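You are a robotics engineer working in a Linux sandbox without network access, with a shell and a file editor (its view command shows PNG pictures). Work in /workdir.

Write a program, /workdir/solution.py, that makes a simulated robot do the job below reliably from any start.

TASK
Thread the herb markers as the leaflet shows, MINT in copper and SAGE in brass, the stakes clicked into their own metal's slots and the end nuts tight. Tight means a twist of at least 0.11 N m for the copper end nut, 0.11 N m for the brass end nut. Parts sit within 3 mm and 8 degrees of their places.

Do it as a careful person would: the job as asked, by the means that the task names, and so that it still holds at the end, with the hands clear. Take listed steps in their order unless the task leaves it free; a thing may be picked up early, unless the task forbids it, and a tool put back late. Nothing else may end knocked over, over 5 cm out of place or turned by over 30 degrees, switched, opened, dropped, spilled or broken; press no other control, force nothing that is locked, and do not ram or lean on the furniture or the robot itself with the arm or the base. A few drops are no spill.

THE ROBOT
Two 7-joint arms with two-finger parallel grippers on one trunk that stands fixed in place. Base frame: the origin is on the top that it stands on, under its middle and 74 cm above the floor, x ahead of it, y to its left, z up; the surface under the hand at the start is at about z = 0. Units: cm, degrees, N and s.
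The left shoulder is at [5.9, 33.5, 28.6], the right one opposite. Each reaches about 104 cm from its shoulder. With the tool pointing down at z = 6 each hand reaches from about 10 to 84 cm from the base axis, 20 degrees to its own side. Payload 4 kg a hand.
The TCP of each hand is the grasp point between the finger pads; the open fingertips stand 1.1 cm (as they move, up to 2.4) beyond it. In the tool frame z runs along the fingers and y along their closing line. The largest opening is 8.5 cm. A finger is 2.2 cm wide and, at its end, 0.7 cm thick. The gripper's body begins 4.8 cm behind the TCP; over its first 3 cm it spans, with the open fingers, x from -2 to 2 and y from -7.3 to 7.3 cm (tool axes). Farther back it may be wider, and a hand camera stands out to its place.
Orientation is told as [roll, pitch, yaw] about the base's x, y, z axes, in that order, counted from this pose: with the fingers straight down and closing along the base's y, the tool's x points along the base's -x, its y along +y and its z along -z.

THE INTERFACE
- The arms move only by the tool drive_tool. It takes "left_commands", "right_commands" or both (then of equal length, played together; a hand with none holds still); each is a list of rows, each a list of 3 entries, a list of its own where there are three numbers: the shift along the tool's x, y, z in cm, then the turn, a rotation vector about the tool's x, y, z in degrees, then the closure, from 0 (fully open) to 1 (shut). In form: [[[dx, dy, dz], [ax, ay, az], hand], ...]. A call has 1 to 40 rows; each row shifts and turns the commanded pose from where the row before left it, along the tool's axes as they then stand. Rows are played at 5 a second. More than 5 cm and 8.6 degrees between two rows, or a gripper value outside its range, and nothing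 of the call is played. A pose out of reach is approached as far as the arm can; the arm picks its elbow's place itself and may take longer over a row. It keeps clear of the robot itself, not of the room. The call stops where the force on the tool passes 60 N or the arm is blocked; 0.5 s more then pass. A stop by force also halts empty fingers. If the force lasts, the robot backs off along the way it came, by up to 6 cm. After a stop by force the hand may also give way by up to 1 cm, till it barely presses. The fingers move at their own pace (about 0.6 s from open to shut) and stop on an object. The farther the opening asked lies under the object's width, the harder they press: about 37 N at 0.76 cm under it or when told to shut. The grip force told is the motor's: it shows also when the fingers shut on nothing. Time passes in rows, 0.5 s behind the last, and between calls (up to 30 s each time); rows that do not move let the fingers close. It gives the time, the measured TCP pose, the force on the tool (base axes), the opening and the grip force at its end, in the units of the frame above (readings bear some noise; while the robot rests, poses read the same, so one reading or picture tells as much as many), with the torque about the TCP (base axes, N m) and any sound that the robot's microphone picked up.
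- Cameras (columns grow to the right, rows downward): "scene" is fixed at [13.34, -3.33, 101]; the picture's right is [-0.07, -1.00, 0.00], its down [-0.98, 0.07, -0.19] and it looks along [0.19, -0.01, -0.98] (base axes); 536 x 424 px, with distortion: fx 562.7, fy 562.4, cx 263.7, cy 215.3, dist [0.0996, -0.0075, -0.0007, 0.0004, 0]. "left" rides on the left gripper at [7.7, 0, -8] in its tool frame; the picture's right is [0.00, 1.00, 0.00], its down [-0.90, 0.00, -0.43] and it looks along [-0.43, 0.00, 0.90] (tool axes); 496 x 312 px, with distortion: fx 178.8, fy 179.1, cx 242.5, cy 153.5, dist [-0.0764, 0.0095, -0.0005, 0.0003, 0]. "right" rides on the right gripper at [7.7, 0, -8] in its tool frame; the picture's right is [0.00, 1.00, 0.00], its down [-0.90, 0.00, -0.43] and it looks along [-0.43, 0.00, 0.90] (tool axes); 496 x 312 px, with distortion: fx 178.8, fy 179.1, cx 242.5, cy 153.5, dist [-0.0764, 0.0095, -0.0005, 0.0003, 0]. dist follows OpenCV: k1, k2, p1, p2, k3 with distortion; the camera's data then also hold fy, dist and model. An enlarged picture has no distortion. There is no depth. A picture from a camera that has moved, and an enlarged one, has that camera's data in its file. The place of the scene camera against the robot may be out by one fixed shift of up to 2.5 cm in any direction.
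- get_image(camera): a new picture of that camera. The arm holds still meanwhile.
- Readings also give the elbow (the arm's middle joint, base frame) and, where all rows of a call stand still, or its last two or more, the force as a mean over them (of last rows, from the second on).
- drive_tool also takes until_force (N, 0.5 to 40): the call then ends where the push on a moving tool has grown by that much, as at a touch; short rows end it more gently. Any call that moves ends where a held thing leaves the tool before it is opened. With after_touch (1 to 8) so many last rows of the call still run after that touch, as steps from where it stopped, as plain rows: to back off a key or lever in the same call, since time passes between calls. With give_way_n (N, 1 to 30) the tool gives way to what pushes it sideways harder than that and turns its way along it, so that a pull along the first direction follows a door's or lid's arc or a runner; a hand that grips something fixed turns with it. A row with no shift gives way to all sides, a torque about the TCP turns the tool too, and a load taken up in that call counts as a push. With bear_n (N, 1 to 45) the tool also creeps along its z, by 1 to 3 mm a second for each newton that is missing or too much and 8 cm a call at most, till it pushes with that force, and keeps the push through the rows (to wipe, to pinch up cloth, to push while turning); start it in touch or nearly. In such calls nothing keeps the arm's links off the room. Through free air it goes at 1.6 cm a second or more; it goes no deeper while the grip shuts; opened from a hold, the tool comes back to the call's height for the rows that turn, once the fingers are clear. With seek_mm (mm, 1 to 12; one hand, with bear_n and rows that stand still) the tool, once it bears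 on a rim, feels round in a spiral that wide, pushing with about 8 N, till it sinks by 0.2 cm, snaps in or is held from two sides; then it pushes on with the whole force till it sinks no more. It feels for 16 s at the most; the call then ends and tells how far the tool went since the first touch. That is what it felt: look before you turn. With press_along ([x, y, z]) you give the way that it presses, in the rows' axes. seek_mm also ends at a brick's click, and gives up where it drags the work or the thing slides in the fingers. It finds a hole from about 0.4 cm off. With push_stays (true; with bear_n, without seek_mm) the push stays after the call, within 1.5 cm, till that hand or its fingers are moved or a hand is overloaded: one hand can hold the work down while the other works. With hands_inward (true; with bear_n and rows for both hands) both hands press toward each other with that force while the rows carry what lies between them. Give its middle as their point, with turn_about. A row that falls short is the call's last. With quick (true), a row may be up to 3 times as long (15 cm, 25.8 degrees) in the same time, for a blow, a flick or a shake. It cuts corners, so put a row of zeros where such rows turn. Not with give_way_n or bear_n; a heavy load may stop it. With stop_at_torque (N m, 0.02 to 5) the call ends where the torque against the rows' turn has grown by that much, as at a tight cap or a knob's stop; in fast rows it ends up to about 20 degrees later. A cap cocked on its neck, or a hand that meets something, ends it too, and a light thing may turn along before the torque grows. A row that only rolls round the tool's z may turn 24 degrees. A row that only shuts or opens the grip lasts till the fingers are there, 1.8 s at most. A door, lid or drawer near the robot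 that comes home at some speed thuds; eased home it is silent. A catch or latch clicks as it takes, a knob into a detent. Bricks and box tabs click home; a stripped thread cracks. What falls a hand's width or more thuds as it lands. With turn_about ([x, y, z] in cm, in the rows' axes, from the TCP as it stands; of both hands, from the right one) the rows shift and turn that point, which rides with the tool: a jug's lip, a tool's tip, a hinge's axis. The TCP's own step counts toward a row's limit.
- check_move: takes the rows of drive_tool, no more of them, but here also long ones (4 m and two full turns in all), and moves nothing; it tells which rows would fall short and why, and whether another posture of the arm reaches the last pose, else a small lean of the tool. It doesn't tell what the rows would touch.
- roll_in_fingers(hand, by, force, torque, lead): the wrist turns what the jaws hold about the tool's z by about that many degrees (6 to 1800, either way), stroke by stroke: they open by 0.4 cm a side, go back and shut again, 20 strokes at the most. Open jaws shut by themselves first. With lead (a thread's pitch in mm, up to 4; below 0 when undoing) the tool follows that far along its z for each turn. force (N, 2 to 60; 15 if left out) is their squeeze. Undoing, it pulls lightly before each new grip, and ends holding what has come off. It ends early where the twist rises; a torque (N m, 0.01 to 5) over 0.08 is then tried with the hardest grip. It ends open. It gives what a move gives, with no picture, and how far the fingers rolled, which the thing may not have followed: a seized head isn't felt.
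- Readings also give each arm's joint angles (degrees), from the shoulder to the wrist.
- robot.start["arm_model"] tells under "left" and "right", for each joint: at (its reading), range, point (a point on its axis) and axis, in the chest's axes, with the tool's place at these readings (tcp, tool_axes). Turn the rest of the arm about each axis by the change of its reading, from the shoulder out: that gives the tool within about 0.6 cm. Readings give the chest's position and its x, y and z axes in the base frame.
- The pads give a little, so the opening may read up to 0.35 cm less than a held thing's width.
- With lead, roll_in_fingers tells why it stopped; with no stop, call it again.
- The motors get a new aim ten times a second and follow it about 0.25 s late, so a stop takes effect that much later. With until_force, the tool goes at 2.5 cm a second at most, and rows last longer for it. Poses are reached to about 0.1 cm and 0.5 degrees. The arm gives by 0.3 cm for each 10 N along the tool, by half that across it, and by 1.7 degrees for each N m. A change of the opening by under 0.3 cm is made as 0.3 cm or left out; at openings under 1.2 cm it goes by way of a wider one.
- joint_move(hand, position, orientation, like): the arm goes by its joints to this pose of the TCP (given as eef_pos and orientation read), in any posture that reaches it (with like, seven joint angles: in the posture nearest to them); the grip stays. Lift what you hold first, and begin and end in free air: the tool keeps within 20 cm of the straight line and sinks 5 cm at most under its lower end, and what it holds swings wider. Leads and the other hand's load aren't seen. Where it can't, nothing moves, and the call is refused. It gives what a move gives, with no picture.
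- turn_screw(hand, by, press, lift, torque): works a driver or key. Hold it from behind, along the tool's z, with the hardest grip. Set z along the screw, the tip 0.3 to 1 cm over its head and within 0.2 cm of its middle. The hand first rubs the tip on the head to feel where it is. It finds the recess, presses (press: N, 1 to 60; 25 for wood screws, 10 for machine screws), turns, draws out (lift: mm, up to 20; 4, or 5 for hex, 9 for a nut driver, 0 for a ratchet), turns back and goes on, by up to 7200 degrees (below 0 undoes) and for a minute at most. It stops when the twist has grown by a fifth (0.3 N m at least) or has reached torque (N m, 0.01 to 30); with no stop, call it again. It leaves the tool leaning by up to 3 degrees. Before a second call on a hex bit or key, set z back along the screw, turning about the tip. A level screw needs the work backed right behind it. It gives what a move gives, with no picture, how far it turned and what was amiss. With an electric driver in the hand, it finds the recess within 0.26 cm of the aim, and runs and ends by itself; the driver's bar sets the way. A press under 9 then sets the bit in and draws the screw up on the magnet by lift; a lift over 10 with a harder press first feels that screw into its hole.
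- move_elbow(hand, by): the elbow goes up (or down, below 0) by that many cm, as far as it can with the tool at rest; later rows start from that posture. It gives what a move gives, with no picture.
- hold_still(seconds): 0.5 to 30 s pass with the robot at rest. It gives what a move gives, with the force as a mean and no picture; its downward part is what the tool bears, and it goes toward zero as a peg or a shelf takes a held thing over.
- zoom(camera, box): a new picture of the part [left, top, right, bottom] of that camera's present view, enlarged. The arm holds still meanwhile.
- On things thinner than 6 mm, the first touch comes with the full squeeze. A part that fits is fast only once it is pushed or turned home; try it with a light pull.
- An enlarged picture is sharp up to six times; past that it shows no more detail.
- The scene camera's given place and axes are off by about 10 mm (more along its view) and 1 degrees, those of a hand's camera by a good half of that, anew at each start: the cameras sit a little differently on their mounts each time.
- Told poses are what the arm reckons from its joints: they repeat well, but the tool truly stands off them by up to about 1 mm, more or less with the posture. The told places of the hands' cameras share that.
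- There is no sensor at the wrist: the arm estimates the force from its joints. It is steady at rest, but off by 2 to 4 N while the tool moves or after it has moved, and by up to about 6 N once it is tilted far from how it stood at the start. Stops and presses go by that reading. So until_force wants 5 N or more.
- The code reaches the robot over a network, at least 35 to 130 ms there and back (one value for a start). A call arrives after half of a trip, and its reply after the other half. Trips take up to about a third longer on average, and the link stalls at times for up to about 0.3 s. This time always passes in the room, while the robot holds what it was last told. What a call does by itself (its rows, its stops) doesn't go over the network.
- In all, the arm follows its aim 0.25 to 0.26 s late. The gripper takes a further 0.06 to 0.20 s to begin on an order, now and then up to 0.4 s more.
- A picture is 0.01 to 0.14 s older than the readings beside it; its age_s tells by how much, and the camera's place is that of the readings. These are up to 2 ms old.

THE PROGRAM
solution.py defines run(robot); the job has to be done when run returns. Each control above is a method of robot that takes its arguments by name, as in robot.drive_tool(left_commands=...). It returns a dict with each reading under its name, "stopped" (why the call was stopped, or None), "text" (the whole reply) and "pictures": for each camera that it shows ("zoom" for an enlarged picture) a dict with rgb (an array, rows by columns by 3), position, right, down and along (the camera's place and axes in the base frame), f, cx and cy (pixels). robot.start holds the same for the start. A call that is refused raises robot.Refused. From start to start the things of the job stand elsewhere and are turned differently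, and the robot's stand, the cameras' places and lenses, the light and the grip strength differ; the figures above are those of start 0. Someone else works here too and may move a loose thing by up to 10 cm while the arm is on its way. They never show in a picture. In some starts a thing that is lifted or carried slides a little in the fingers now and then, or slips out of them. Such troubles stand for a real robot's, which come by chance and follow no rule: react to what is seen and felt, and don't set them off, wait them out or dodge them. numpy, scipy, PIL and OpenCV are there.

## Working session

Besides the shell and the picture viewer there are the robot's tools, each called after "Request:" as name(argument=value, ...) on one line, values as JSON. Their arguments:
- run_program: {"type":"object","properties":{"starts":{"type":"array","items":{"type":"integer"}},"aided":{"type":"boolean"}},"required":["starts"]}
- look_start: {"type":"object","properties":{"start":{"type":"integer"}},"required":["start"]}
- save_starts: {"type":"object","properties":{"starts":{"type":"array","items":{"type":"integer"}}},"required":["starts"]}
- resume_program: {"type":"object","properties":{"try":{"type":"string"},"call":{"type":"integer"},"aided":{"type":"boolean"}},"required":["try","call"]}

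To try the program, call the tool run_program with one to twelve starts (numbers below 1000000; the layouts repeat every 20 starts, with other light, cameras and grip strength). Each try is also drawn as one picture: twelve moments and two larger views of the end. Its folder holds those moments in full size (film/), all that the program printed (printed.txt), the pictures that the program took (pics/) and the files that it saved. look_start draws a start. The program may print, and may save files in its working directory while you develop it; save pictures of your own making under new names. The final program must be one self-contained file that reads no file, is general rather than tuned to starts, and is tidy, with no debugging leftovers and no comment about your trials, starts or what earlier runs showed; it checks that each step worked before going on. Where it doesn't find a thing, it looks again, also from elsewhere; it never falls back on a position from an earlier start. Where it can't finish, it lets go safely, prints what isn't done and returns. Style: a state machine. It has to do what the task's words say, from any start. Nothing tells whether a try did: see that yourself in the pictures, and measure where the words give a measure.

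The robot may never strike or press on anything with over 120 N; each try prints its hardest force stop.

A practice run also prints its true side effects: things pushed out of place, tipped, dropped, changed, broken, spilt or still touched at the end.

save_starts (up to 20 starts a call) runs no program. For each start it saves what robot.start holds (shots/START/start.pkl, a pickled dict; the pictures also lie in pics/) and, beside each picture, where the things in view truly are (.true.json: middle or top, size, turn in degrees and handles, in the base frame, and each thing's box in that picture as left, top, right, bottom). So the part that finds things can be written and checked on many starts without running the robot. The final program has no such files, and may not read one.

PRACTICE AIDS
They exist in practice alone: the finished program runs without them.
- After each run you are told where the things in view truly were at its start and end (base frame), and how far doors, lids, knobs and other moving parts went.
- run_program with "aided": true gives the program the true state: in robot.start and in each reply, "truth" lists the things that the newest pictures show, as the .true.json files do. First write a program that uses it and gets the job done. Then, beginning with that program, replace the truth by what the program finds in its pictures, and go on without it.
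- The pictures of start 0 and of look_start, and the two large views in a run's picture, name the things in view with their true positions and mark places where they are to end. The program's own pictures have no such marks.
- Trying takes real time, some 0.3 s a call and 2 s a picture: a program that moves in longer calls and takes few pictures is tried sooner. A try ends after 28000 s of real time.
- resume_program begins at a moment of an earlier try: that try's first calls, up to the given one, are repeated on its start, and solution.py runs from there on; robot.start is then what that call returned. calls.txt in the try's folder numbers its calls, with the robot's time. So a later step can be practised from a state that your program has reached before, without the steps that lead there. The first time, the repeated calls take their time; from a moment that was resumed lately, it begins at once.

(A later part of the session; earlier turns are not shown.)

```bash
cd /workdir && cat dev/a_geom.py dev/b_arm.py dev/c_room.py dev/d_view.py
```

```text
"""Threads the herb markers: MINT on the copper stake, SAGE on the brass one.

Lengths are in cm, angles in degrees and forces in N. Poses are 4 x 4 matrices.
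"""
import collections
import enum
import itertools

import cv2
import numpy as np
from scipy import ndimage, optimize
from scipy.spatial.transform import Rotation

X, Y, Z = np.eye(3)
HANDS = ("left", "right")
OTHER = {"left": "right", "right": "left"}


# ---------------------------------------------------------------- geometry

def unit(v):
    v = np.asarray(v, float)
    return v / np.maximum(np.linalg.norm(v, axis=-1, keepdims=True), 1e-12)


def turn(axis, degrees):
    """The rotation matrix (or matrices) for a turn about an axis."""
    return Rotation.from_rotvec(np.multiply.outer(np.radians(degrees), unit(axis))).as_matrix()


def pose(rotation=np.eye(3), place=(0.0, 0.0, 0.0)):
    out = np.eye(4)
    out[:3, :3], out[:3, 3] = rotation, place
    return out


def inverse(frame):
    return pose(frame[:3, :3].T, -frame[:3, :3].T @ frame[:3, 3])


def carry(frame, points):
    return np.asarray(points, float) @ frame[:3, :3].T + frame[:3, 3]


def shifted(frame, by):
    return pose(frame[:3, :3], frame[:3, 3] + by)


def nudge(step):
    """The pose for a small step: a shift, then a rotation vector in radians."""
    return pose(Rotation.from_rotvec(step[3:]).as_matrix(), step[:3])


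def angle_between(a, b):
    return float(np.degrees(np.arccos(np.clip(unit(a) @ unit(b), -1, 1))))


def turn_between(a, b):
    return float(np.degrees(Rotation.from_matrix(a[:3, :3].T @ b[:3, :3]).magnitude()))


def heading(v):
    return float(np.degrees(np.arctan2(v[1], v[0])))


def wrap(degrees, period=360.0):
    return (degrees + period / 2) % period - period / 2


def swing(a, b):
    """The shortest rotation that takes direction a to direction b."""
    axis = np.cross(a, b)
    if np.linalg.norm(axis) < 1e-9:
        axis = np.cross(a, X if abs(unit(a)[0]) < 0.9 else Y)
    return turn(axis, angle_between(a, b))


def grid(*axes):
    return np.stack(np.meshgrid(*axes, indexing="ij"), -1).reshape(-1, len(axes))


DOWN = np.diag([-1.0, 1.0, -1.0])


def downward(yaw, lean=0.0):
    """A tool orientation with the fingers down; a lean above 0 raises the camera's side."""
    return turn(Z, yaw) @ DOWN @ turn(Y, lean)


# ---------------------------------------------------------------- the arms' kinematics

class Arm:
    """An arm as a chain of turns about z, y, z, y, z, y, z from its stretched-up posture."""

    def __init__(self, model, chest):
        points, axes = carry(chest, model["point"]), unit(model["axis"]) @ chest[:3, :3].T
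        points = np.vstack([points, carry(chest, model["tcp"])])
        for i, reading in enumerate(model["at"]):
            undo = turn(axes[i], -reading)
            points[i + 1:] = (points[i + 1:] - points[i]) @ undo.T + points[i]
            axes[i + 1:] = axes[i + 1:] @ undo.T
        self.signs = np.sign(axes.sum(axis=1))
        self.limits = np.array(model["range"], float)
        self.shoulder = np.array([points[0, 0], points[0, 1], points[1, 2]])
        self.links = np.diff(points[[1, 3, 5, 7], 2])
        self.offsets = np.diff(points[[0, 2, 4], 1])
        self.side = np.sign(self.shoulder[1])

    def forward(self, joints):
        """Elbows, wrists and tool poses for rows of joint angles."""
        a = np.atleast_2d(joints) * self.signs
        base = turn(Z, a[:, 0])
        upper = base @ turn(Y, a[:, 1]) @ turn(Z, a[:, 2])
        lower = upper @ turn(Y, a[:, 3])
        hand = lower @ turn(Z, a[:, 4]) @ turn(Y, a[:, 5]) @ turn(Z, a[:, 6] + 180)
        elbows = self.shoulder + self.offsets[0] * base[:, :, 1] + self.links[0] * upper[:, :, 2]
        wrists = elbows + self.offsets[1] * upper[:, :, 1] + self.links[1] * lower[:, :, 2]
        tools = np.tile(np.eye(4), (len(a), 1, 1))
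        tools[:, :3, :3], tools[:, :3, 3] = hand, wrists + self.links[2] * hand[:, :, 2]
        return elbows, wrists, tools

    def postures(self, tool, swivels):
        """Joint angles for a tool pose, one row for each outward swivel of the elbow."""
        first, second, last = self.links
        swivels = -self.side * np.radians(swivels)[:, None]
        wrist = reach = np.tile(tool[:3, 3] - last * tool[:3, 2] - self.shoulder, (len(swivels), 1))
        for _ in range(2):
            far, line = np.linalg.norm(reach, axis=1, keepdims=True), unit(reach)
            along = np.clip((far ** 2 + first ** 2 - second ** 2) / (2 * far * first), -1, 1)
            up = unit(Z - line * line[:, 2:])
            out = np.cos(swivels) * up + np.sin(swivels) * np.cross(line, up)
            upper_z, hinge = along * line + np.sqrt(1 - along ** 2) * out, np.cross(out, line)
            reach = wrist - self.offsets[0] * unit(np.cross(Z, upper_z)) - self.offsets[1] * hinge
        bend = np.degrees(np.arccos(np.clip((far ** 2 - first ** 2 - second ** 2) / (2 * first * second), -1, 1)))
        upper = np.stack([np.cross(hinge, upper_z), hinge, upper_z], axis=-1)
        hand = (upper @ turn(Y, bend[:, 0])).transpose(0, 2, 1) @ tool[:3, :3] @ turn(Z, 180)
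        return np.hstack([self.zyz(upper), bend, self.zyz(hand)]) * self.signs

    @staticmethod
    def zyz(m):
        return np.degrees(np.stack([np.arctan2(m[:, 1, 2], m[:, 0, 2]), np.arccos(np.clip(m[:, 2, 2], -1, 1)),
                                    np.arctan2(m[:, 2, 1], -m[:, 2, 0])], axis=-1))

    def slack(self, joints):
        """How many degrees each joint has to spare."""
        return np.minimum(joints - self.limits[:, 0], self.limits[:, 1] - joints)

    def wrist_room(self, joints):
        """How many degrees the wrist can still roll about the tool's z."""
        return self.limits[6, 1] - joints[6] * self.signs[6]


# ---------------------------------------------------------------- room to move in

class Block:
    """A box with rounded edges; with zero sides it is a capsule or a ball."""

    def __init__(self, frame, half, radius=0.0):
        self.frame, self.half, self.radius = frame, np.array(half, float), radius

    @classmethod
    def between(cls, low, high, frame=np.eye(4), radius=0.0):
        low, high = np.array(low, float), np.array(high, float)
        return cls(frame @ pose(place=(low + high) / 2), np.abs(high - low) / 2, radius)

    @classmethod
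    def capsule(cls, a, b, radius):
        a, b = np.array(a, float), np.array(b, float)
        return cls(pose(swing(Z, b - a), (a + b) / 2), (0, 0, np.linalg.norm(b - a) / 2), radius)

    def moved(self, frame):
        return Block(frame @ self.frame, self.half, self.radius)

    def distance(self, points):
        over = np.abs((points - self.frame[:3, 3]) @ self.frame[:3, :3]) - self.half
        return np.linalg.norm(np.maximum(over, 0), axis=-1) + np.minimum(over.max(axis=-1), 0) - self.radius

    def hides(self, eye, points):
        """Which of the points lie behind or in this block as seen from the eye."""
        back, half = inverse(self.frame), self.half + self.radius
        start = carry(back, eye)
        rays = carry(back, points) - start
        rays[np.abs(rays) < 1e-9] = 1e-9
        a, b = (-half - start) / rays, (half - start) / rays
        enters, leaves = np.minimum(a, b).max(axis=-1), np.maximum(a, b).min(axis=-1)
        return (enters < leaves) & (enters < 1) & (leaves > 0)


OPEN = 8.5
PAD_HALF, PAD_THICK = 1.1, 0.75
PALM = -4.8
CAMERA = np.array([7.7, 0.0, -8.0])


def fingertip(gap):
    """How far the fingertips stand beyond the TCP at an opening."""
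    return 5.7 * np.sqrt(1 - (gap / 11.4 - 0.105) ** 2) - 3.28


def hand_balls(gap):
    """The hand as rows of x, y, z and radius in the tool frame."""
    tip, inner = fingertip(gap), gap / 2
    pad = grid(np.linspace(-PAD_HALF, PAD_HALF, 5), (inner, inner + PAD_THICK),
               tip - np.array([0, 0.4, 0.9, 1.5, 2.2, 3.0]), [0.0])
    knuckle, elbow = np.array([0, inner + 1.1, tip - 4.3, 1.1]), np.array([0, 4.6 + 0.15 * gap, -6.5, 1.5])
    link = np.linspace(knuckle, elbow, 4)
    half = np.vstack([pad, link + (0.7, 0, 0, 0), link - (0.7, 0, 0, 0),
                      [(0, 1.2, -6.9, 2.1), (0, 3.4, -7.5, 2.1), (6.0, 2.4, -15.7, 2.8)]])
    body = [(8.4, 0, -9.9, 2.4), (5.5, 0, -11, 2.0), (-3.6, 0, -10.5, 2.2), (0, 0, -11.5, 4.1)]
    wrist = [(0, 0, z, 4.6) for z in (-16, -21, -26)]
    return np.vstack([half, half * (1, -1, 1, 1), body, wrist])


def hand_blocks(gap):
    """The hand and wrist as an obstacle for the other arm."""
    tip, outer = fingertip(gap), gap / 2 + PAD_THICK
    return [Block.between((-PAD_HALF, -outer, tip), (PAD_HALF, outer, tip - 3.5)),
            Block.between((-1, -outer - 1.5, tip - 4.2), (1, outer + 1.5, -5), radius=1.0),
            Block.between((-1, -6.3, -5.5), (1, 6.3, -9), radius=1.0),
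            Block.between((0, -2.5, -10), (8.4, 2.5, -16), radius=2.5), Block.capsule((0, 0, -11), (0, 0, -31), 5)]


def hand_screens(gap):
    """Blocks that cover what the hand hides from its own camera."""
    tip, inner = fingertip(gap), gap / 2
    blocks = [Block.between((-2.1, -7.5, -10), (2.1, 7.5, PALM + 0.1))]
    for side in (1, -1):
        blocks += [Block.between((-1.17, side * (inner + 0.04), tip + 0.07), (1.17, side * (inner + 0.9), tip - 3.8)),
                   Block.between((-2.0, side * (inner - 0.1), tip - 3.7), (2.0, side * (inner + 4.5), PALM))]
    return blocks


def clearance(balls, blocks):
    """The least distance from rows of balls (the last two axes) to any of the blocks."""
    gaps = [(block.distance(balls[..., :3]) - balls[..., 3]).min(axis=-1) for block in blocks]
    return np.min(gaps, axis=0) if gaps else np.full(balls.shape[:-2], 99.0)


def place_balls(frames, balls):
    frames = np.asarray(frames).reshape(-1, 4, 4)
    centres = balls[:, :3] @ frames[:, :3, :3].transpose(0, 2, 1) + frames[:, None, :3, 3]
    return np.concatenate([centres, np.broadcast_to(balls[:, 3:], centres.shape[:2] + (1,))], axis=-1)


def arm_balls(arm, joints):
    """The outer half of the upper arm, the forearm and the wrist, for rows of joint angles."""
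    elbows, wrists, _ = arm.forward(joints)
    upper = np.linspace((arm.shoulder + elbows) / 2, elbows, 4, axis=1)
    centres = np.concatenate([upper, np.linspace(elbows, wrists, 7, axis=1)[:, 1:]], axis=1)
    return np.concatenate([centres, np.full(centres.shape[:2] + (1,), 5.5)], axis=-1)


TABLE = Block.between((-60, -150, -20), (150, 150, 0))
TRUNK = [Block.capsule((-2, 0, 0), (-2, 0, 110), 4.0), Block.between((-10, -4.5, 0), (7, 4.5, 13))]


# ---------------------------------------------------------------- pictures

def camera_pose(picture):
    return pose(np.column_stack([picture[k] for k in ("right", "down", "along")]), picture["position"])


class Eye:
    """A camera's mount: the place in the tool frame that the robot tells, and how far it truly sits off that."""

    def __init__(self, mount=np.eye(4)):
        self.mount, self.error = mount, np.eye(4)


class View:
    """A picture with its camera, the pose of the tool that bears it, and the blocks that hide things in it."""

    def __init__(self, picture, eye, tool, screens=()):
        self.rgb = np.asarray(picture["rgb"], np.float32)
        self.smooth = cv2.GaussianBlur(self.rgb, (0, 0), 0.8)
        self.size = np.array(self.rgb.shape[1::-1])
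        self.focal = np.array([picture["f"], picture.get("fy", picture["f"])], float)
        self.centre = np.array([picture["cx"], picture["cy"]], float)
        self.lens = np.array(picture.get("dist", np.zeros(5)), float)
        self.eye, self.tool, self.told, self.screens = eye, tool, tool @ eye.mount, list(screens)

    @property
    def frame(self):
        return self.told @ self.eye.error

    @property
    def place(self):
        return self.frame[:3, 3]

    def pixels(self, local):
        """Where points given in the camera's own axes fall in the picture."""
        flat = local[..., :2] / np.maximum(local[..., 2:], 1e-3)
        if self.lens.any():
            k1, k2, p1, p2, k3 = self.lens
            x, y = flat[..., 0], flat[..., 1]
            r2 = x * x + y * y
            flat = flat * (1 + r2 * (k1 + r2 * (k2 + r2 * k3)))[..., None] + np.stack(
                [2 * p1 * x * y + p2 * (r2 + 2 * x * x), p1 * (r2 + 2 * y * y) + 2 * p2 * x * y], axis=-1)
        return flat * self.focal + self.centre

    def project(self, points):
        return self.pixels(carry(inverse(self.frame), points))

    def scale(self, point):
        """Pixels to a cm at a point."""
        return self.focal[0] / max(carry(inverse(self.frame), point)[2], 1.0)

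    def frames(self, points):
        at = self.project(points)
        return ((at >= 1) & (at <= self.size - 2)).all(axis=-1)

    def shows(self, points):
        shown = self.frames(points)
        for screen in self.screens:
            shown &= ~screen.hides(self.place, points)
        return shown

    def colours(self, points, image=None):
        return sample(self.smooth if image is None else image, self.project(points))


def sample(image, at):
    """The image's values at an array of pixel places."""
    rows = np.clip(at, -1e4, 1e4).astype(np.float32).reshape(-1, at.shape[-2], 2)
    values = cv2.remap(image, rows, None, cv2.INTER_LINEAR, borderMode=cv2.BORDER_REPLICATE)
    return values.reshape(at.shape[:-1] + image.shape[2:])


def from_above(view, low, high, height, cm_per_pixel):
    """The same picture as the camera would have taken it looking straight down on a patch of a level plane."""
    xs, ys = np.arange(high[0], low[0], -cm_per_pixel), np.arange(high[1], low[1], -cm_per_pixel)
    plane = grid(xs, ys, [height]).reshape(len(xs), len(ys), 3)
    blur = 0.45 * cm_per_pixel * view.scale(plane.mean(axis=(0, 1)))
    source = cv2.GaussianBlur(view.rgb, (0, 0), blur) if blur > 0.5 else view.rgb
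    x, y, z = view.place
    picture = {"rgb": view.colours(plane, source), "f": (z - height) / cm_per_pixel,
               "cx": (high[1] - y) / cm_per_pixel, "cy": (high[0] - x) / cm_per_pixel}
    out = View(picture, Eye(), pose(np.column_stack([-Y, -X, -Z]), view.place))
    out.plane, out.seen = plane, view.shows(plane)
    return out


def shrunk(view, point, half, cm_per_pixel):
    """A small square picture round a point, taken as if the camera faced it."""
    count = int(half / cm_per_pixel)
    far = np.linalg.norm(point - view.place)
    axes = swing(view.frame[:3, 2], point - view.place) @ view.frame[:3, :3]
    steps = np.arange(-count, count + 1) * cm_per_pixel
    plane = (point + grid(steps, steps) @ axes[:, 1::-1].T).reshape(len(steps), len(steps), 3)
    blur = 0.45 * cm_per_pixel * view.scale(point)
    source = cv2.GaussianBlur(view.rgb, (0, 0), blur) if blur > 0.5 else view.rgb
    picture = {"rgb": view.colours(plane, source), "f": far / cm_per_pixel, "cx": count, "cy": count}
    out = View(picture, Eye(), pose(axes, view.place), view.screens)
    out.seen = view.frames(plane)
    return out
```

```bash
cd /workdir && cat dev/e_fit.py dev/f_rig.py
```

```text
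# ---------------------------------------------------------------- fitting outlines to pictures

def crease(a, b, face, other=None, step=0.2):
    """Rows of point, direction and the two faces' normals along a straight edge."""
    a, b = np.array(a, float), np.array(b, float)
    count = max(int(np.linalg.norm(b - a) / step), 1)
    points = a + np.outer((np.arange(count) + 0.7) / (count + 0.4), b - a)
    return np.hstack([points, np.tile([*unit(b - a), *face, *(face if other is None else other)], (count, 1))])


def rectangle(half_x, half_y, z=0.0, middle=(0, 0), step=0.2):
    corners = np.array([(1, 1, 0), (-1, 1, 0), (-1, -1, 0), (1, -1, 0)]) * (half_x, half_y, 0) + (*middle, z)
    return np.vstack([crease(corners[i - 1], corners[i], Z, step=step) for i in range(4)])


def ring(radius, z, face, other=None, count=20):
    """A round edge about the z axis; the faces' normals are given as outward and upward parts."""
    out = turn(Z, (np.arange(count) + 0.5) * 360 / count) @ X
    normals = [out * n[0] + Z * n[1] for n in (face, face if other is None else other)]
    return np.hstack([out * radius + Z * z, np.cross(Z, out), *normals])


def lathe(profile, count=28):
    """Points and normals of the smooth skin that a profile of radius and height sweeps about z, foot first."""
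    profile = np.array(profile, float)
    slope = unit(np.gradient(profile, axis=0))
    out = (turn(Z, np.linspace(0, 360, count + 1)) @ X)[None]
    points = out * profile[:, None, :1] + Z * profile[:, None, 1:]
    return np.concatenate([points, out * slope[:, None, 1:] - Z * slope[:, None, :1]], axis=-1)


class Shape:
    """The edges and smooth skins of a thing, and the blocks of it that may hide them."""

    def __init__(self, edges, skins=(), screens=()):
        self.edges, self.skins, self.screens = np.vstack(edges), skins, screens

    def outline(self, eye):
        """The points and directions of the lines that show from a place in the thing's own axes."""
        e = self.edges
        rays = unit(eye - e[:, :3])
        rows = [e[np.maximum((rays * e[:, 6:9]).sum(axis=1), (rays * e[:, 9:]).sum(axis=1)) > 0.12, :6]]
        for skin in self.skins:
            facing = ((eye - skin[..., :3]) * skin[..., 3:]).sum(axis=-1)
            for a, b in ((np.s_[:-1], np.s_[1:]), (np.s_[:, :-1], np.s_[:, 1:])):
                cross = facing[a] * facing[b] < 0
                share = (facing[a][cross] / (facing[a][cross] - facing[b][cross]))[:, None]
                limb = skin[a][cross] * (1 - share) + skin[b][cross] * share
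                rows.append(np.hstack([limb[:, :3], unit(np.cross(limb[:, 3:], eye - limb[:, :3]))]))
        rows = np.vstack(rows)
        for screen in self.screens:
            rows = rows[~screen.hides(eye, rows[:, :3])]
        return rows[:, :3], rows[:, 3:]

    def drawn(self, frame, view):
        """The outline's points that the view shows, with their pixels and their normals in the picture."""
        points, along = self.outline(carry(inverse(frame), view.place))
        shown = view.shows(carry(frame, points))
        points, along = points[shown], along[shown]
        at = view.project(carry(frame, points))
        tangents = unit(view.project(carry(frame, points + 0.01 * along)) - at)
        return points, at, tangents[:, ::-1] * (1, -1)


BINS = 12


def edge_maps(view):
    """For each direction, how clearly an edge crosses it at each pixel, from 0 to 1."""
    image = cv2.GaussianBlur(view.rgb, (0, 0), 0.7)
    dx, dy = (cv2.Sobel(image, cv2.CV_32F, *order) / 8 for order in ((1, 0), (0, 1)))
    xx, yy, xy = (dx * dx).sum(axis=2), (dy * dy).sum(axis=2), (dx * dy).sum(axis=2)
    total = xx + yy + 1e-6
    faint = 2.5 * np.sqrt(np.median(total)) + 0.04 * cv2.GaussianBlur(image.max(axis=2), (0, 0), 3) + 0.5
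    seen = ndimage.binary_erosion(view.seen, iterations=2)
    clear = total / (total + faint ** 2) * seen
    angles = np.arange(BINS) * np.pi / BINS
    return np.stack([clear * (((c * c * xx + 2 * c * s * xy + s * s * yy) / total) ** 3 - 0.25)
                     for c, s in zip(np.cos(angles), np.sin(angles))]).astype(np.float32) / 0.75


def bins_of(normals):
    return np.round(np.arctan2(normals[:, 1], normals[:, 0]) * BINS / np.pi).astype(int) % BINS


def search_plane(shape, views, low, high, height, rotations, cm_per_pixel, most=1, apart=3.0):
    """The likeliest poses of a thing whose origin lies in a patch of a level plane, best first."""
    scores = 0
    for view in views:
        above = from_above(view, low, high, height, cm_per_pixel)
        (columns, rows), (u0, v0) = above.size, above.size // 2
        maps = np.pad(edge_maps(above), ((0, 0), (v0, v0), (u0, u0)))
        layers = np.zeros((len(rotations), rows, columns), np.float32)
        for rotation, layer in zip(rotations, layers):
            _, at, normals = shape.drawn(pose(rotation, above.plane[v0, u0]), above)
            for (u, v), k in zip(np.round(at).astype(int), bins_of(normals)):
                layer += maps[k, v:v + rows, u:u + columns] / len(at)
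        scores = scores + layers
    found = []
    for _ in range(most):
        k, v, u = np.unravel_index(scores.argmax(), scores.shape)
        found.append(pose(rotations[k], above.plane[v, u]))
        near = np.linalg.norm(above.plane - above.plane[v, u], axis=-1) < apart
        for rotation, layer in zip(rotations, scores):
            if np.trace(rotation.T @ rotations[k]) > 2.96:
                layer[near] = -1
    return found


def search_steps(shape, frames, view, steps, pivot, size=2.4, cm_per_pixel=0.04):
    """The best pose that one of the steps along a pivot's axes (a shift, then a turn) makes of one of the frames."""
    turns = pivot[:3, :3] @ Rotation.from_rotvec(steps[:, 3:], degrees=True).as_matrix()
    places, shown = carry(pivot, steps[:, :3]), shape.drawn(frames[0], view)[0]
    small = shrunk(view, carry(frames[0], shown.mean(axis=0) if len(shown) else np.zeros(3)), size, cm_per_pixel)
    maps = edge_maps(small)
    scores = np.tile(-0.02 * (steps ** 2 / np.maximum(steps ** 2, 1e-9).max(axis=0)).sum(axis=1), (len(frames), 1))
    for frame, row in zip(frames, scores):
        points, _, normals = shape.drawn(frame, small)
        for point, k in zip(carry(inverse(pivot) @ frame, points), bins_of(normals)):
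            u, v = np.clip(np.round(small.project(places + turns @ point)), 0, small.size - 1).astype(int).T
            row += maps[k, v, u] / len(points)
    k, best = np.unravel_index(scores.argmax(), scores.shape)
    return pose(turns[best], places[best]) @ inverse(pivot) @ frames[k]


def edges_near(shape, frame, view, reach):
    """For each outline point, the edge in the picture within so many pixels across it."""
    points, at, normals = shape.drawn(frame, view)
    if not len(points):
        return points, normals, np.zeros(0), np.zeros(0), np.zeros(0)
    steps = np.arange(-np.ceil(reach) - 2, np.ceil(reach) + 2.1, 0.5)
    lines = at[:, None] + steps[:, None] * normals[:, None]
    beside = (normals[:, ::-1] * (1, -1))[:, None] * np.clip(0.035 * view.scale(frame[:3, 3]), 1, 3)
    profile = sum(sample(view.smooth, lines + k * beside) for k in (-1, -0.5, 0, 0.5, 1)) / 5
    slope, steps = np.linalg.norm(profile[:, 4:] - profile[:, :-4], axis=-1) / 2, steps[2:-2]
    peaks = (slope[:, 1:-1] >= slope[:, :-2]) & (slope[:, 1:-1] > slope[:, 2:])
    faint = 1.5 + 0.02 * profile.max(axis=-1).mean(axis=1)
    merit = peaks * np.sqrt(slope[:, 1:-1]) * np.exp(-(steps[1:-1] / reach) ** 2)
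    rows, k = np.arange(len(points)), merit.argmax(axis=1) + 1
    before, top, after = slope[rows, k - 1], slope[rows, k], slope[rows, k + 1]
    offsets = steps[k] + 0.25 * (before - after) / np.minimum(before - 2 * top + after, -1e-6)
    clear = top ** 2 / (top ** 2 + faint ** 2) * peaks.any(axis=1)
    return points, normals, (at * normals).sum(axis=1) + offsets, clear, offsets


def fit(shape, frame, views, freedom, reaches=(0.15, 0.1, 0.06, 0.04), axes=None, about=None, eye=None):
    """Moves a pose till the outline lies on the edges in all views, looking ever less far (in cm) for them.

    Freedom is how far it may be off along the axes and about a point (its own, if none are given).
    With an eye, that camera's error is found as well. Gives the pose and the share of the outline that fits.
    """
    pivot = pose(frame[:3, :3] if axes is None else axes, frame[:3, 3] if about is None else about)
    own, first_error = inverse(pivot) @ frame, np.eye(4) if eye is None else eye.error
    spread = np.concatenate([freedom, [0.8, 0.8, 0.8, 1, 1, 1] if eye else []])
    spread = spread * np.resize([1, 1, 1] + [np.pi / 180] * 3, len(spread))
    state = np.zeros(len(spread))

    def placed(values):
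        if eye:
            eye.error = first_error @ nudge(values[6:])
        return pivot @ nudge(values[:6]) @ own

    for reach in reaches:
        pixels = [max(reach * view.scale(frame[:3, 3]), 2.0) for view in views]
        found = [edges_near(shape, placed(state), view, px) for view, px in zip(views, pixels)]
        trust = np.concatenate([f[3] * min(1.0, 40 / max(len(f[3]), 1)) for f in found])
        widths = np.concatenate([np.full(len(f[3]), px / 3) for f, px in zip(found, pixels)])

        def misses(values):
            at = placed(values)
            return np.concatenate([(v.project(carry(at, f[0])) * f[1]).sum(axis=1) - f[2] for v, f in zip(views, found)])

        slopes = np.column_stack([(misses(state + 1e-4 * e) - misses(state)) / 1e-4 for e in np.eye(len(state))])
        for _ in range(4):
            miss = misses(state)
            weighted = slopes.T * trust / (1 + (miss / widths) ** 2) ** 2 / widths ** 2
            state = state - np.linalg.solve(weighted @ slopes + np.diag(spread ** -2.0),
                                            weighted @ miss + state / spread ** 2)
    frame = placed(state)
    return frame, float(np.mean([agreement(shape, frame, view) for view in views]))


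def best_fit(shape, seeds, *arguments, **options):
    return max((fit(shape, seed, *arguments, **options) for seed in seeds), key=lambda pair: pair[1])


def agreement(shape, frame, view, within=0.025):
    """The share of the outline that has an edge on it."""
    pixels = max(within * view.scale(frame[:3, 3]), 1.0)
    clear, offsets = edges_near(shape, frame, view, 2.5 * pixels)[3:]
    return float((clear * np.exp(-(offsets / pixels) ** 2 / 2)).sum() / max(len(clear), 8))


# ---------------------------------------------------------------- moving and looking

class Setback(Exception):
    """A step did not work; it may be tried again."""


class Refusal(Setback):
    """The robot would not carry out a call."""


SWIVELS = np.arange(-50.0, 81.0, 10.0)
NO_LOAD = np.zeros((0, 4))


class Rig:
    """The robot with its last readings, the poses it was told to hold and the things around it."""

    def __init__(self, robot):
        self.robot, self.state = robot, robot.start
        chest = pose(np.array(self.state["chest axes"]).T, self.state["chest position"])
        self.arms = {h: Arm(self.state["arm_model"][h], chest) for h in HANDS}
        self.eyes = {h: Eye(inverse(self.tool(h)) @ camera_pose(self.state["pictures"][h])) for h in HANDS}
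        self.aims = {h: self.tool(h) for h in HANDS}
        self.closures = dict.fromkeys(HANDS, 0.0)
        self.loads = dict.fromkeys(HANDS, NO_LOAD)
        self.met = {h: [] for h in HANDS}
        self.things, self.screens, self.sounds = {}, [], ""
        self.lenses = {h: self.view(h, self.state["pictures"][h]) for h in HANDS}

    def call(self, name, **arguments):
        try:
            self.state = {**self.state, **getattr(self.robot, name)(**arguments)}
        except self.robot.Refused as refusal:
            raise Refusal(f"{name} was refused: {refusal}") from refusal
        self.sounds += "".join(line for line in self.state["text"].splitlines() if line.startswith("heard"))
        return self.state

    def tool(self, hand):
        turned = Rotation.from_euler("xyz", self.state[f"{hand}_orientation"], degrees=True)
        return pose(turned.as_matrix() @ DOWN, self.state[f"{hand}_eef_pos"])

    def joints(self, hand):
        return np.array(self.state[f"{hand}_joint angles"], float)

    def gap(self, hand):
        return float(self.state[f"{hand}_finger_gap"])

    def force(self, hand):
        return np.array(self.state[f"{hand}_wrist_force"], float)

    # --- what is in the way

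    def robot_blocks(self, hand, with_load=False):
        """The trunk, both arms' feet and the other arm."""
        other = OTHER[hand]
        arm, tool = self.arms[other], self.tool(other)
        elbow, wrist, _ = (a[0] for a in arm.forward(self.joints(other)))
        feet = [Block.capsule(a.shoulder * (1, 1, 0), a.shoulder, 5.5) for a in self.arms.values()]
        limbs = [Block.capsule(arm.shoulder, elbow, 6), Block.capsule(elbow, wrist, 6)]
        load = [Block(pose(place=ball[:3]), (0, 0, 0), ball[3]) for ball in self.loads[other]]
        return TRUNK + feet + limbs + [block.moved(tool) for block in hand_blocks(self.gap(other)) + load * with_load]

    def blocks(self, but=()):
        return [block for name, blocks in self.things.items() if name not in but for block in blocks]

    def hand_room(self, hand, tools, gap=None, but=(), load=None):
        """The least clearance of the hand and its load at each of the tool poses."""
        balls = hand_balls(self.gap(hand) if gap is None else gap)
        balls = place_balls(tools, np.vstack([balls, self.loads[hand] if load is None else load]))
        return np.minimum(clearance(balls, self.blocks(but)), clearance(balls, self.robot_blocks(hand, True)) - 0.3)

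    def arm_room(self, hand, joints):
        return clearance(arm_balls(self.arms[hand], joints), self.blocks() + self.robot_blocks(hand))

    def posture(self, hand, tools):
        """The best joint angles for the first of the poses that serve for all of them, and their cost."""
        arm = self.arms[hand]
        options = np.stack([arm.postures(tool, SWIVELS) for tool in tools])
        slack = arm.slack(options).min(axis=0)
        room = self.arm_room(hand, options.reshape(-1, 7)).reshape(len(tools), -1).min(axis=0)
        jumps = np.abs(options - options[0]).max(axis=(0, 2))
        lift, twist = options[..., 1].min(axis=0), options[..., 5].min(axis=0)
        fit = (slack >= (10, 6, 10, 2.5, 10, 5, 10)).all(axis=1) & (room > 1) & (jumps < 100) & (twist > 12)
        cost = (np.maximum(1 - slack / (30, 20, 30, 10, 30, 20, 40), 0) ** 2).sum(axis=1) * 3
        cost += ((SWIVELS - 25) / 50) ** 2 + np.maximum(1 - room / 6, 0)
        cost += np.maximum(1 - lift / 15, 0) + np.maximum(1 - twist / 35, 0)
        cost += np.abs(options[0] - self.joints(hand)).max(axis=1) / 300
        cost += sum(3 * (np.abs(options - joints)[..., :6].max(axis=2).min(axis=0) < 20) for joints in self.met[hand])
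        best = int(np.argmin(np.where(fit, cost, np.inf)))
        return (options[0, best], float(cost[best])) if fit[best] else (None, np.inf)

    # --- moves

    def settle(self, hand, aim):
        """Keeps the commanded pose unless the tool has ended elsewhere."""
        tool = self.tool(hand)
        near = np.linalg.norm(tool[:3, 3] - aim[:3, 3]) < 0.1 and turn_between(tool, aim) < 0.45
        self.aims[hand] = aim if near else tool

    def drive(self, hand, rows, **options):
        self.call("drive_tool", **{f"{hand}_commands": rows}, **options)

    def rest_rows(self, hand, count):
        return [[[0.0] * 3, [0.0] * 3, self.closures[hand]]] * count

    def glide(self, hand, goal, step=2.5, **options):
        """A straight move; tells whether it got there."""
        start = self.aims[hand]
        shift = goal[:3, 3] - start[:3, 3]
        twist = Rotation.from_matrix(start[:3, :3].T @ goal[:3, :3]).as_rotvec()
        count = int(np.clip(np.ceil(max(np.linalg.norm(shift) / step, np.degrees(np.linalg.norm(twist)) / 6)), 1, 40))
        axes = start[:3, :3] @ Rotation.from_rotvec(np.outer(np.arange(count) / count, twist)).as_matrix()
        self.drive(hand, [[(shift @ a / count).tolist(), np.degrees(twist / count).tolist(), self.closures[hand]]
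                          for a in axes], **options)
        self.settle(hand, goal)
        tool = self.tool(hand)
        return not self.state["stopped"] and np.linalg.norm(tool[:3, 3] - goal[:3, 3]) < 0.4

    def go(self, hand, goal, step=2.5):
        """A straight move through free air; if the arm meets something, it goes back and shuns that posture."""
        start = self.aims[hand]
        if not self.glide(hand, goal, step) and (self.state["stopped"] or not self.glide(hand, goal, step)):
            reason = self.state["stopped"] or "out of reach"
            self.met[hand].append(self.joints(hand))
            self.glide(hand, start, step)
            raise Setback(f"the {hand} hand did not get to its goal: {reason}")

    def grip(self, hand, gap):
        self.closures[hand] = float(np.clip(1 - gap / OPEN, 0, 1))
        self.drive(hand, self.rest_rows(hand, 1))
        return self.gap(hand)

    def path_is_free(self, hand, start, end):
        """Whether the arm can turn its joints evenly from one posture to another."""
        path = np.linspace(start, end, 8 + int(np.abs(end - start).max() / 2))
        tools = self.arms[hand].forward(path)[2]
        room = np.minimum(self.hand_room(hand, tools), self.arm_room(hand, path))
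        places = tools[:, :3, 3]
        from_ends = np.minimum(np.linalg.norm(places - places[0], axis=1) + 2 * room[0],
                               np.linalg.norm(places - places[-1], axis=1) + 2 * room[-1])
        return bool((room >= np.minimum(from_ends / 2 - 0.3, 2.5)).all())

    def route(self, hand, goal, posture):
        """Postures to pass through, ending with the given one."""
        start, here = self.joints(hand), self.tool(hand)
        if self.path_is_free(hand, start, posture):
            return [posture]
        arm, stops = self.arms[hand], []
        middle = arm.forward((start + posture) / 2)[2][0]
        for height, frame in itertools.product((22, 30, 38), (goal, here, middle)):
            raised = shifted(frame, Z * max(height - frame[2, 3], 3))
            stops.append(self.posture(hand, [raised])[0])
        for yaw in (0, 90, -90, 180):
            stops.append(self.posture(hand, [pose(downward(yaw), (32, 17 * arm.side, 34))])[0])
        stops = [stop for stop in stops if stop is not None]
        firsts = [stop for stop in stops if self.path_is_free(hand, start, stop)]
        lasts = [stop for stop in stops if self.path_is_free(hand, stop, posture)]
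        pairs = sorted(itertools.product(firsts, lasts), key=lambda pair: 20 * (pair[0] is not pair[1]) + sum(
            np.abs(a - b).max() for a, b in zip((start, *pair), (*pair, posture))))
        for first, last in pairs:
            if first is last:
                return [first, posture]
            if self.path_is_free(hand, first, last):
                return [first, last, posture]
        raise Setback(f"there is no free way for the {hand} arm")

    def joint_move(self, hand, goal, posture):
        """Gives the reason if the move was stopped."""
        angles = Rotation.from_matrix(goal[:3, :3] @ DOWN).as_euler("xyz", degrees=True)
        self.call("joint_move", hand=hand, position=goal[:3, 3].tolist(), orientation=angles.tolist(), like=posture.tolist())
        self.settle(hand, goal)
        return self.state["stopped"]

    def turn_joints(self, hand, start, end, goal=None):
        """Turns the joints evenly, in stages so short that the robot has no cause to choose another way."""
        tools = self.arms[hand].forward(np.linspace(start, end, 21))[2]
        goal, places = tools[-1] if goal is None else goal, tools[:, :3, 3]
        stray = np.linalg.norm(places - np.linspace(places[0], places[-1], 21), axis=1).max()
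        if stray < 14 and min(places[0, 2], places[-1, 2]) - places[:, 2].min() < 3.5:
            try:
                reason = self.joint_move(hand, goal, end)
            except Refusal:
                if np.abs(end - start).max() < 15:
                    raise
            else:
                if not reason:
                    return
                self.met[hand] += [self.joints(hand), end]
                self.joint_move(hand, tools[0], start)
                raise Setback(f"the {hand} arm did not get to its goal: {reason}")
        self.turn_joints(hand, start, (start + end) / 2)
        self.turn_joints(hand, (start + end) / 2, end, goal)

    def travel(self, hand, goal, posture=None):
        """Takes the tool to a pose, round whatever is in the way."""
        posture = self.posture(hand, [goal])[0] if posture is None else posture
        if posture is None:
            raise Setback(f"the {hand} arm cannot reach its goal")
        for stop in self.route(hand, goal, posture):
            self.turn_joints(hand, self.joints(hand), stop, goal if stop is posture else None)

    def park(self, hand):
        """Takes a hand to its own side, out of the other's way."""
        place = (40, 40 * self.arms[hand].side, 32)
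        if np.linalg.norm(self.tool(hand)[:3, 3] - place) > 3:
            goals = [pose(downward(yaw), place) for yaw in range(0, 360, 30)]
            self.travel(hand, min(goals, key=lambda goal: self.posture(hand, [goal])[1]))

    def choose(self, hand, options):
        """Of options given as a cost and tool poses, the cheapest that the arm reaches: its poses and a posture."""
        best = (np.inf, None, None)
        for cost, tools in sorted(options, key=lambda option: option[0]):
            if cost >= best[0]:
                break
            posture, strain = self.posture(hand, tools)
            best = min(best, (cost + strain, tools, posture), key=lambda row: row[0])
        if best[1] is None:
            raise Setback(f"the {hand} arm finds no pose for its next move")
        return best[1:]

    # --- pictures

    def view(self, hand, picture):
        tool = self.tool(hand)
        fingers = [screen.moved(tool) for screen in hand_screens(self.gap(hand))]
        return View(picture, self.eyes[hand], tool, fingers + self.robot_blocks(hand) + self.screens)

    def look_round(self, hand):
        return self.view(hand, self.call("get_image", camera=hand)["pictures"][hand])

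    def look(self, hand, points, spare=0.0):
        """An enlarged picture that takes in the points with so many cm to spare."""
        lens, points = self.lenses[hand], np.atleast_2d(points)
        local = carry(inverse(self.tool(hand) @ lens.eye.mount @ lens.eye.error), points)
        at = np.clip(lens.pixels(local), 0, lens.size)
        extent = np.ptp(at, axis=0) + 2 * spare * lens.focal[0] / max(np.linalg.norm(local, axis=1).min(), 1.0)
        size = lens.size * np.clip((extent / lens.size).max(), 1 / 6, 1)
        corner = np.clip((at.min(axis=0) + at.max(axis=0) - size) / 2, 0, lens.size - size)
        box = [int(round(v)) for v in (*corner, *(corner + size))]
        return self.view(hand, self.call("zoom", camera=hand, box=box)["pictures"]["zoom"])

    @staticmethod
    def viewpoint(target, distance, yaw, lean=0.0, aside=0.0):
        """The tool pose from which the camera sees a target clear of the fingers."""
        rotation = downward(yaw, lean)
        return pose(rotation, np.asarray(target) - rotation @ (CAMERA + distance * unit((-0.2, 0, 1)) + aside * Y))

    def take_vantage(self, hand, target, distance, lean=0.0, asides=(0,), shunned=()):
        """Goes where the camera sees a target, unlike the shunned poses; gives the poses that are so far aside."""
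        self.park(OTHER[hand])
        options, around = [], target + 1.2 * grid((-1, 1), (-1, 1), (0, 0.7))
        for yaw, more in itertools.product(range(0, 360, 45), (0, 15, -15, 30, -30)):
            tools = [self.viewpoint(target, distance, yaw, lean + more, aside) for aside in asides]
            if self.hand_room(hand, tools).min() > 2:
                hidden = np.mean([np.any([screen.hides(carry(tool, CAMERA), around)
                                          for screen in self.screens + self.robot_blocks(hand)], axis=0) for tool in tools])
                repeats = sum(turn_between(tools[0], tool) < 60 for tool in shunned)
                options.append((abs(more) / 30 + 6 * hidden + 2 * repeats, tools))
        tools, posture = self.choose(hand, options)
        self.travel(hand, tools[0], posture)
        return tools
```

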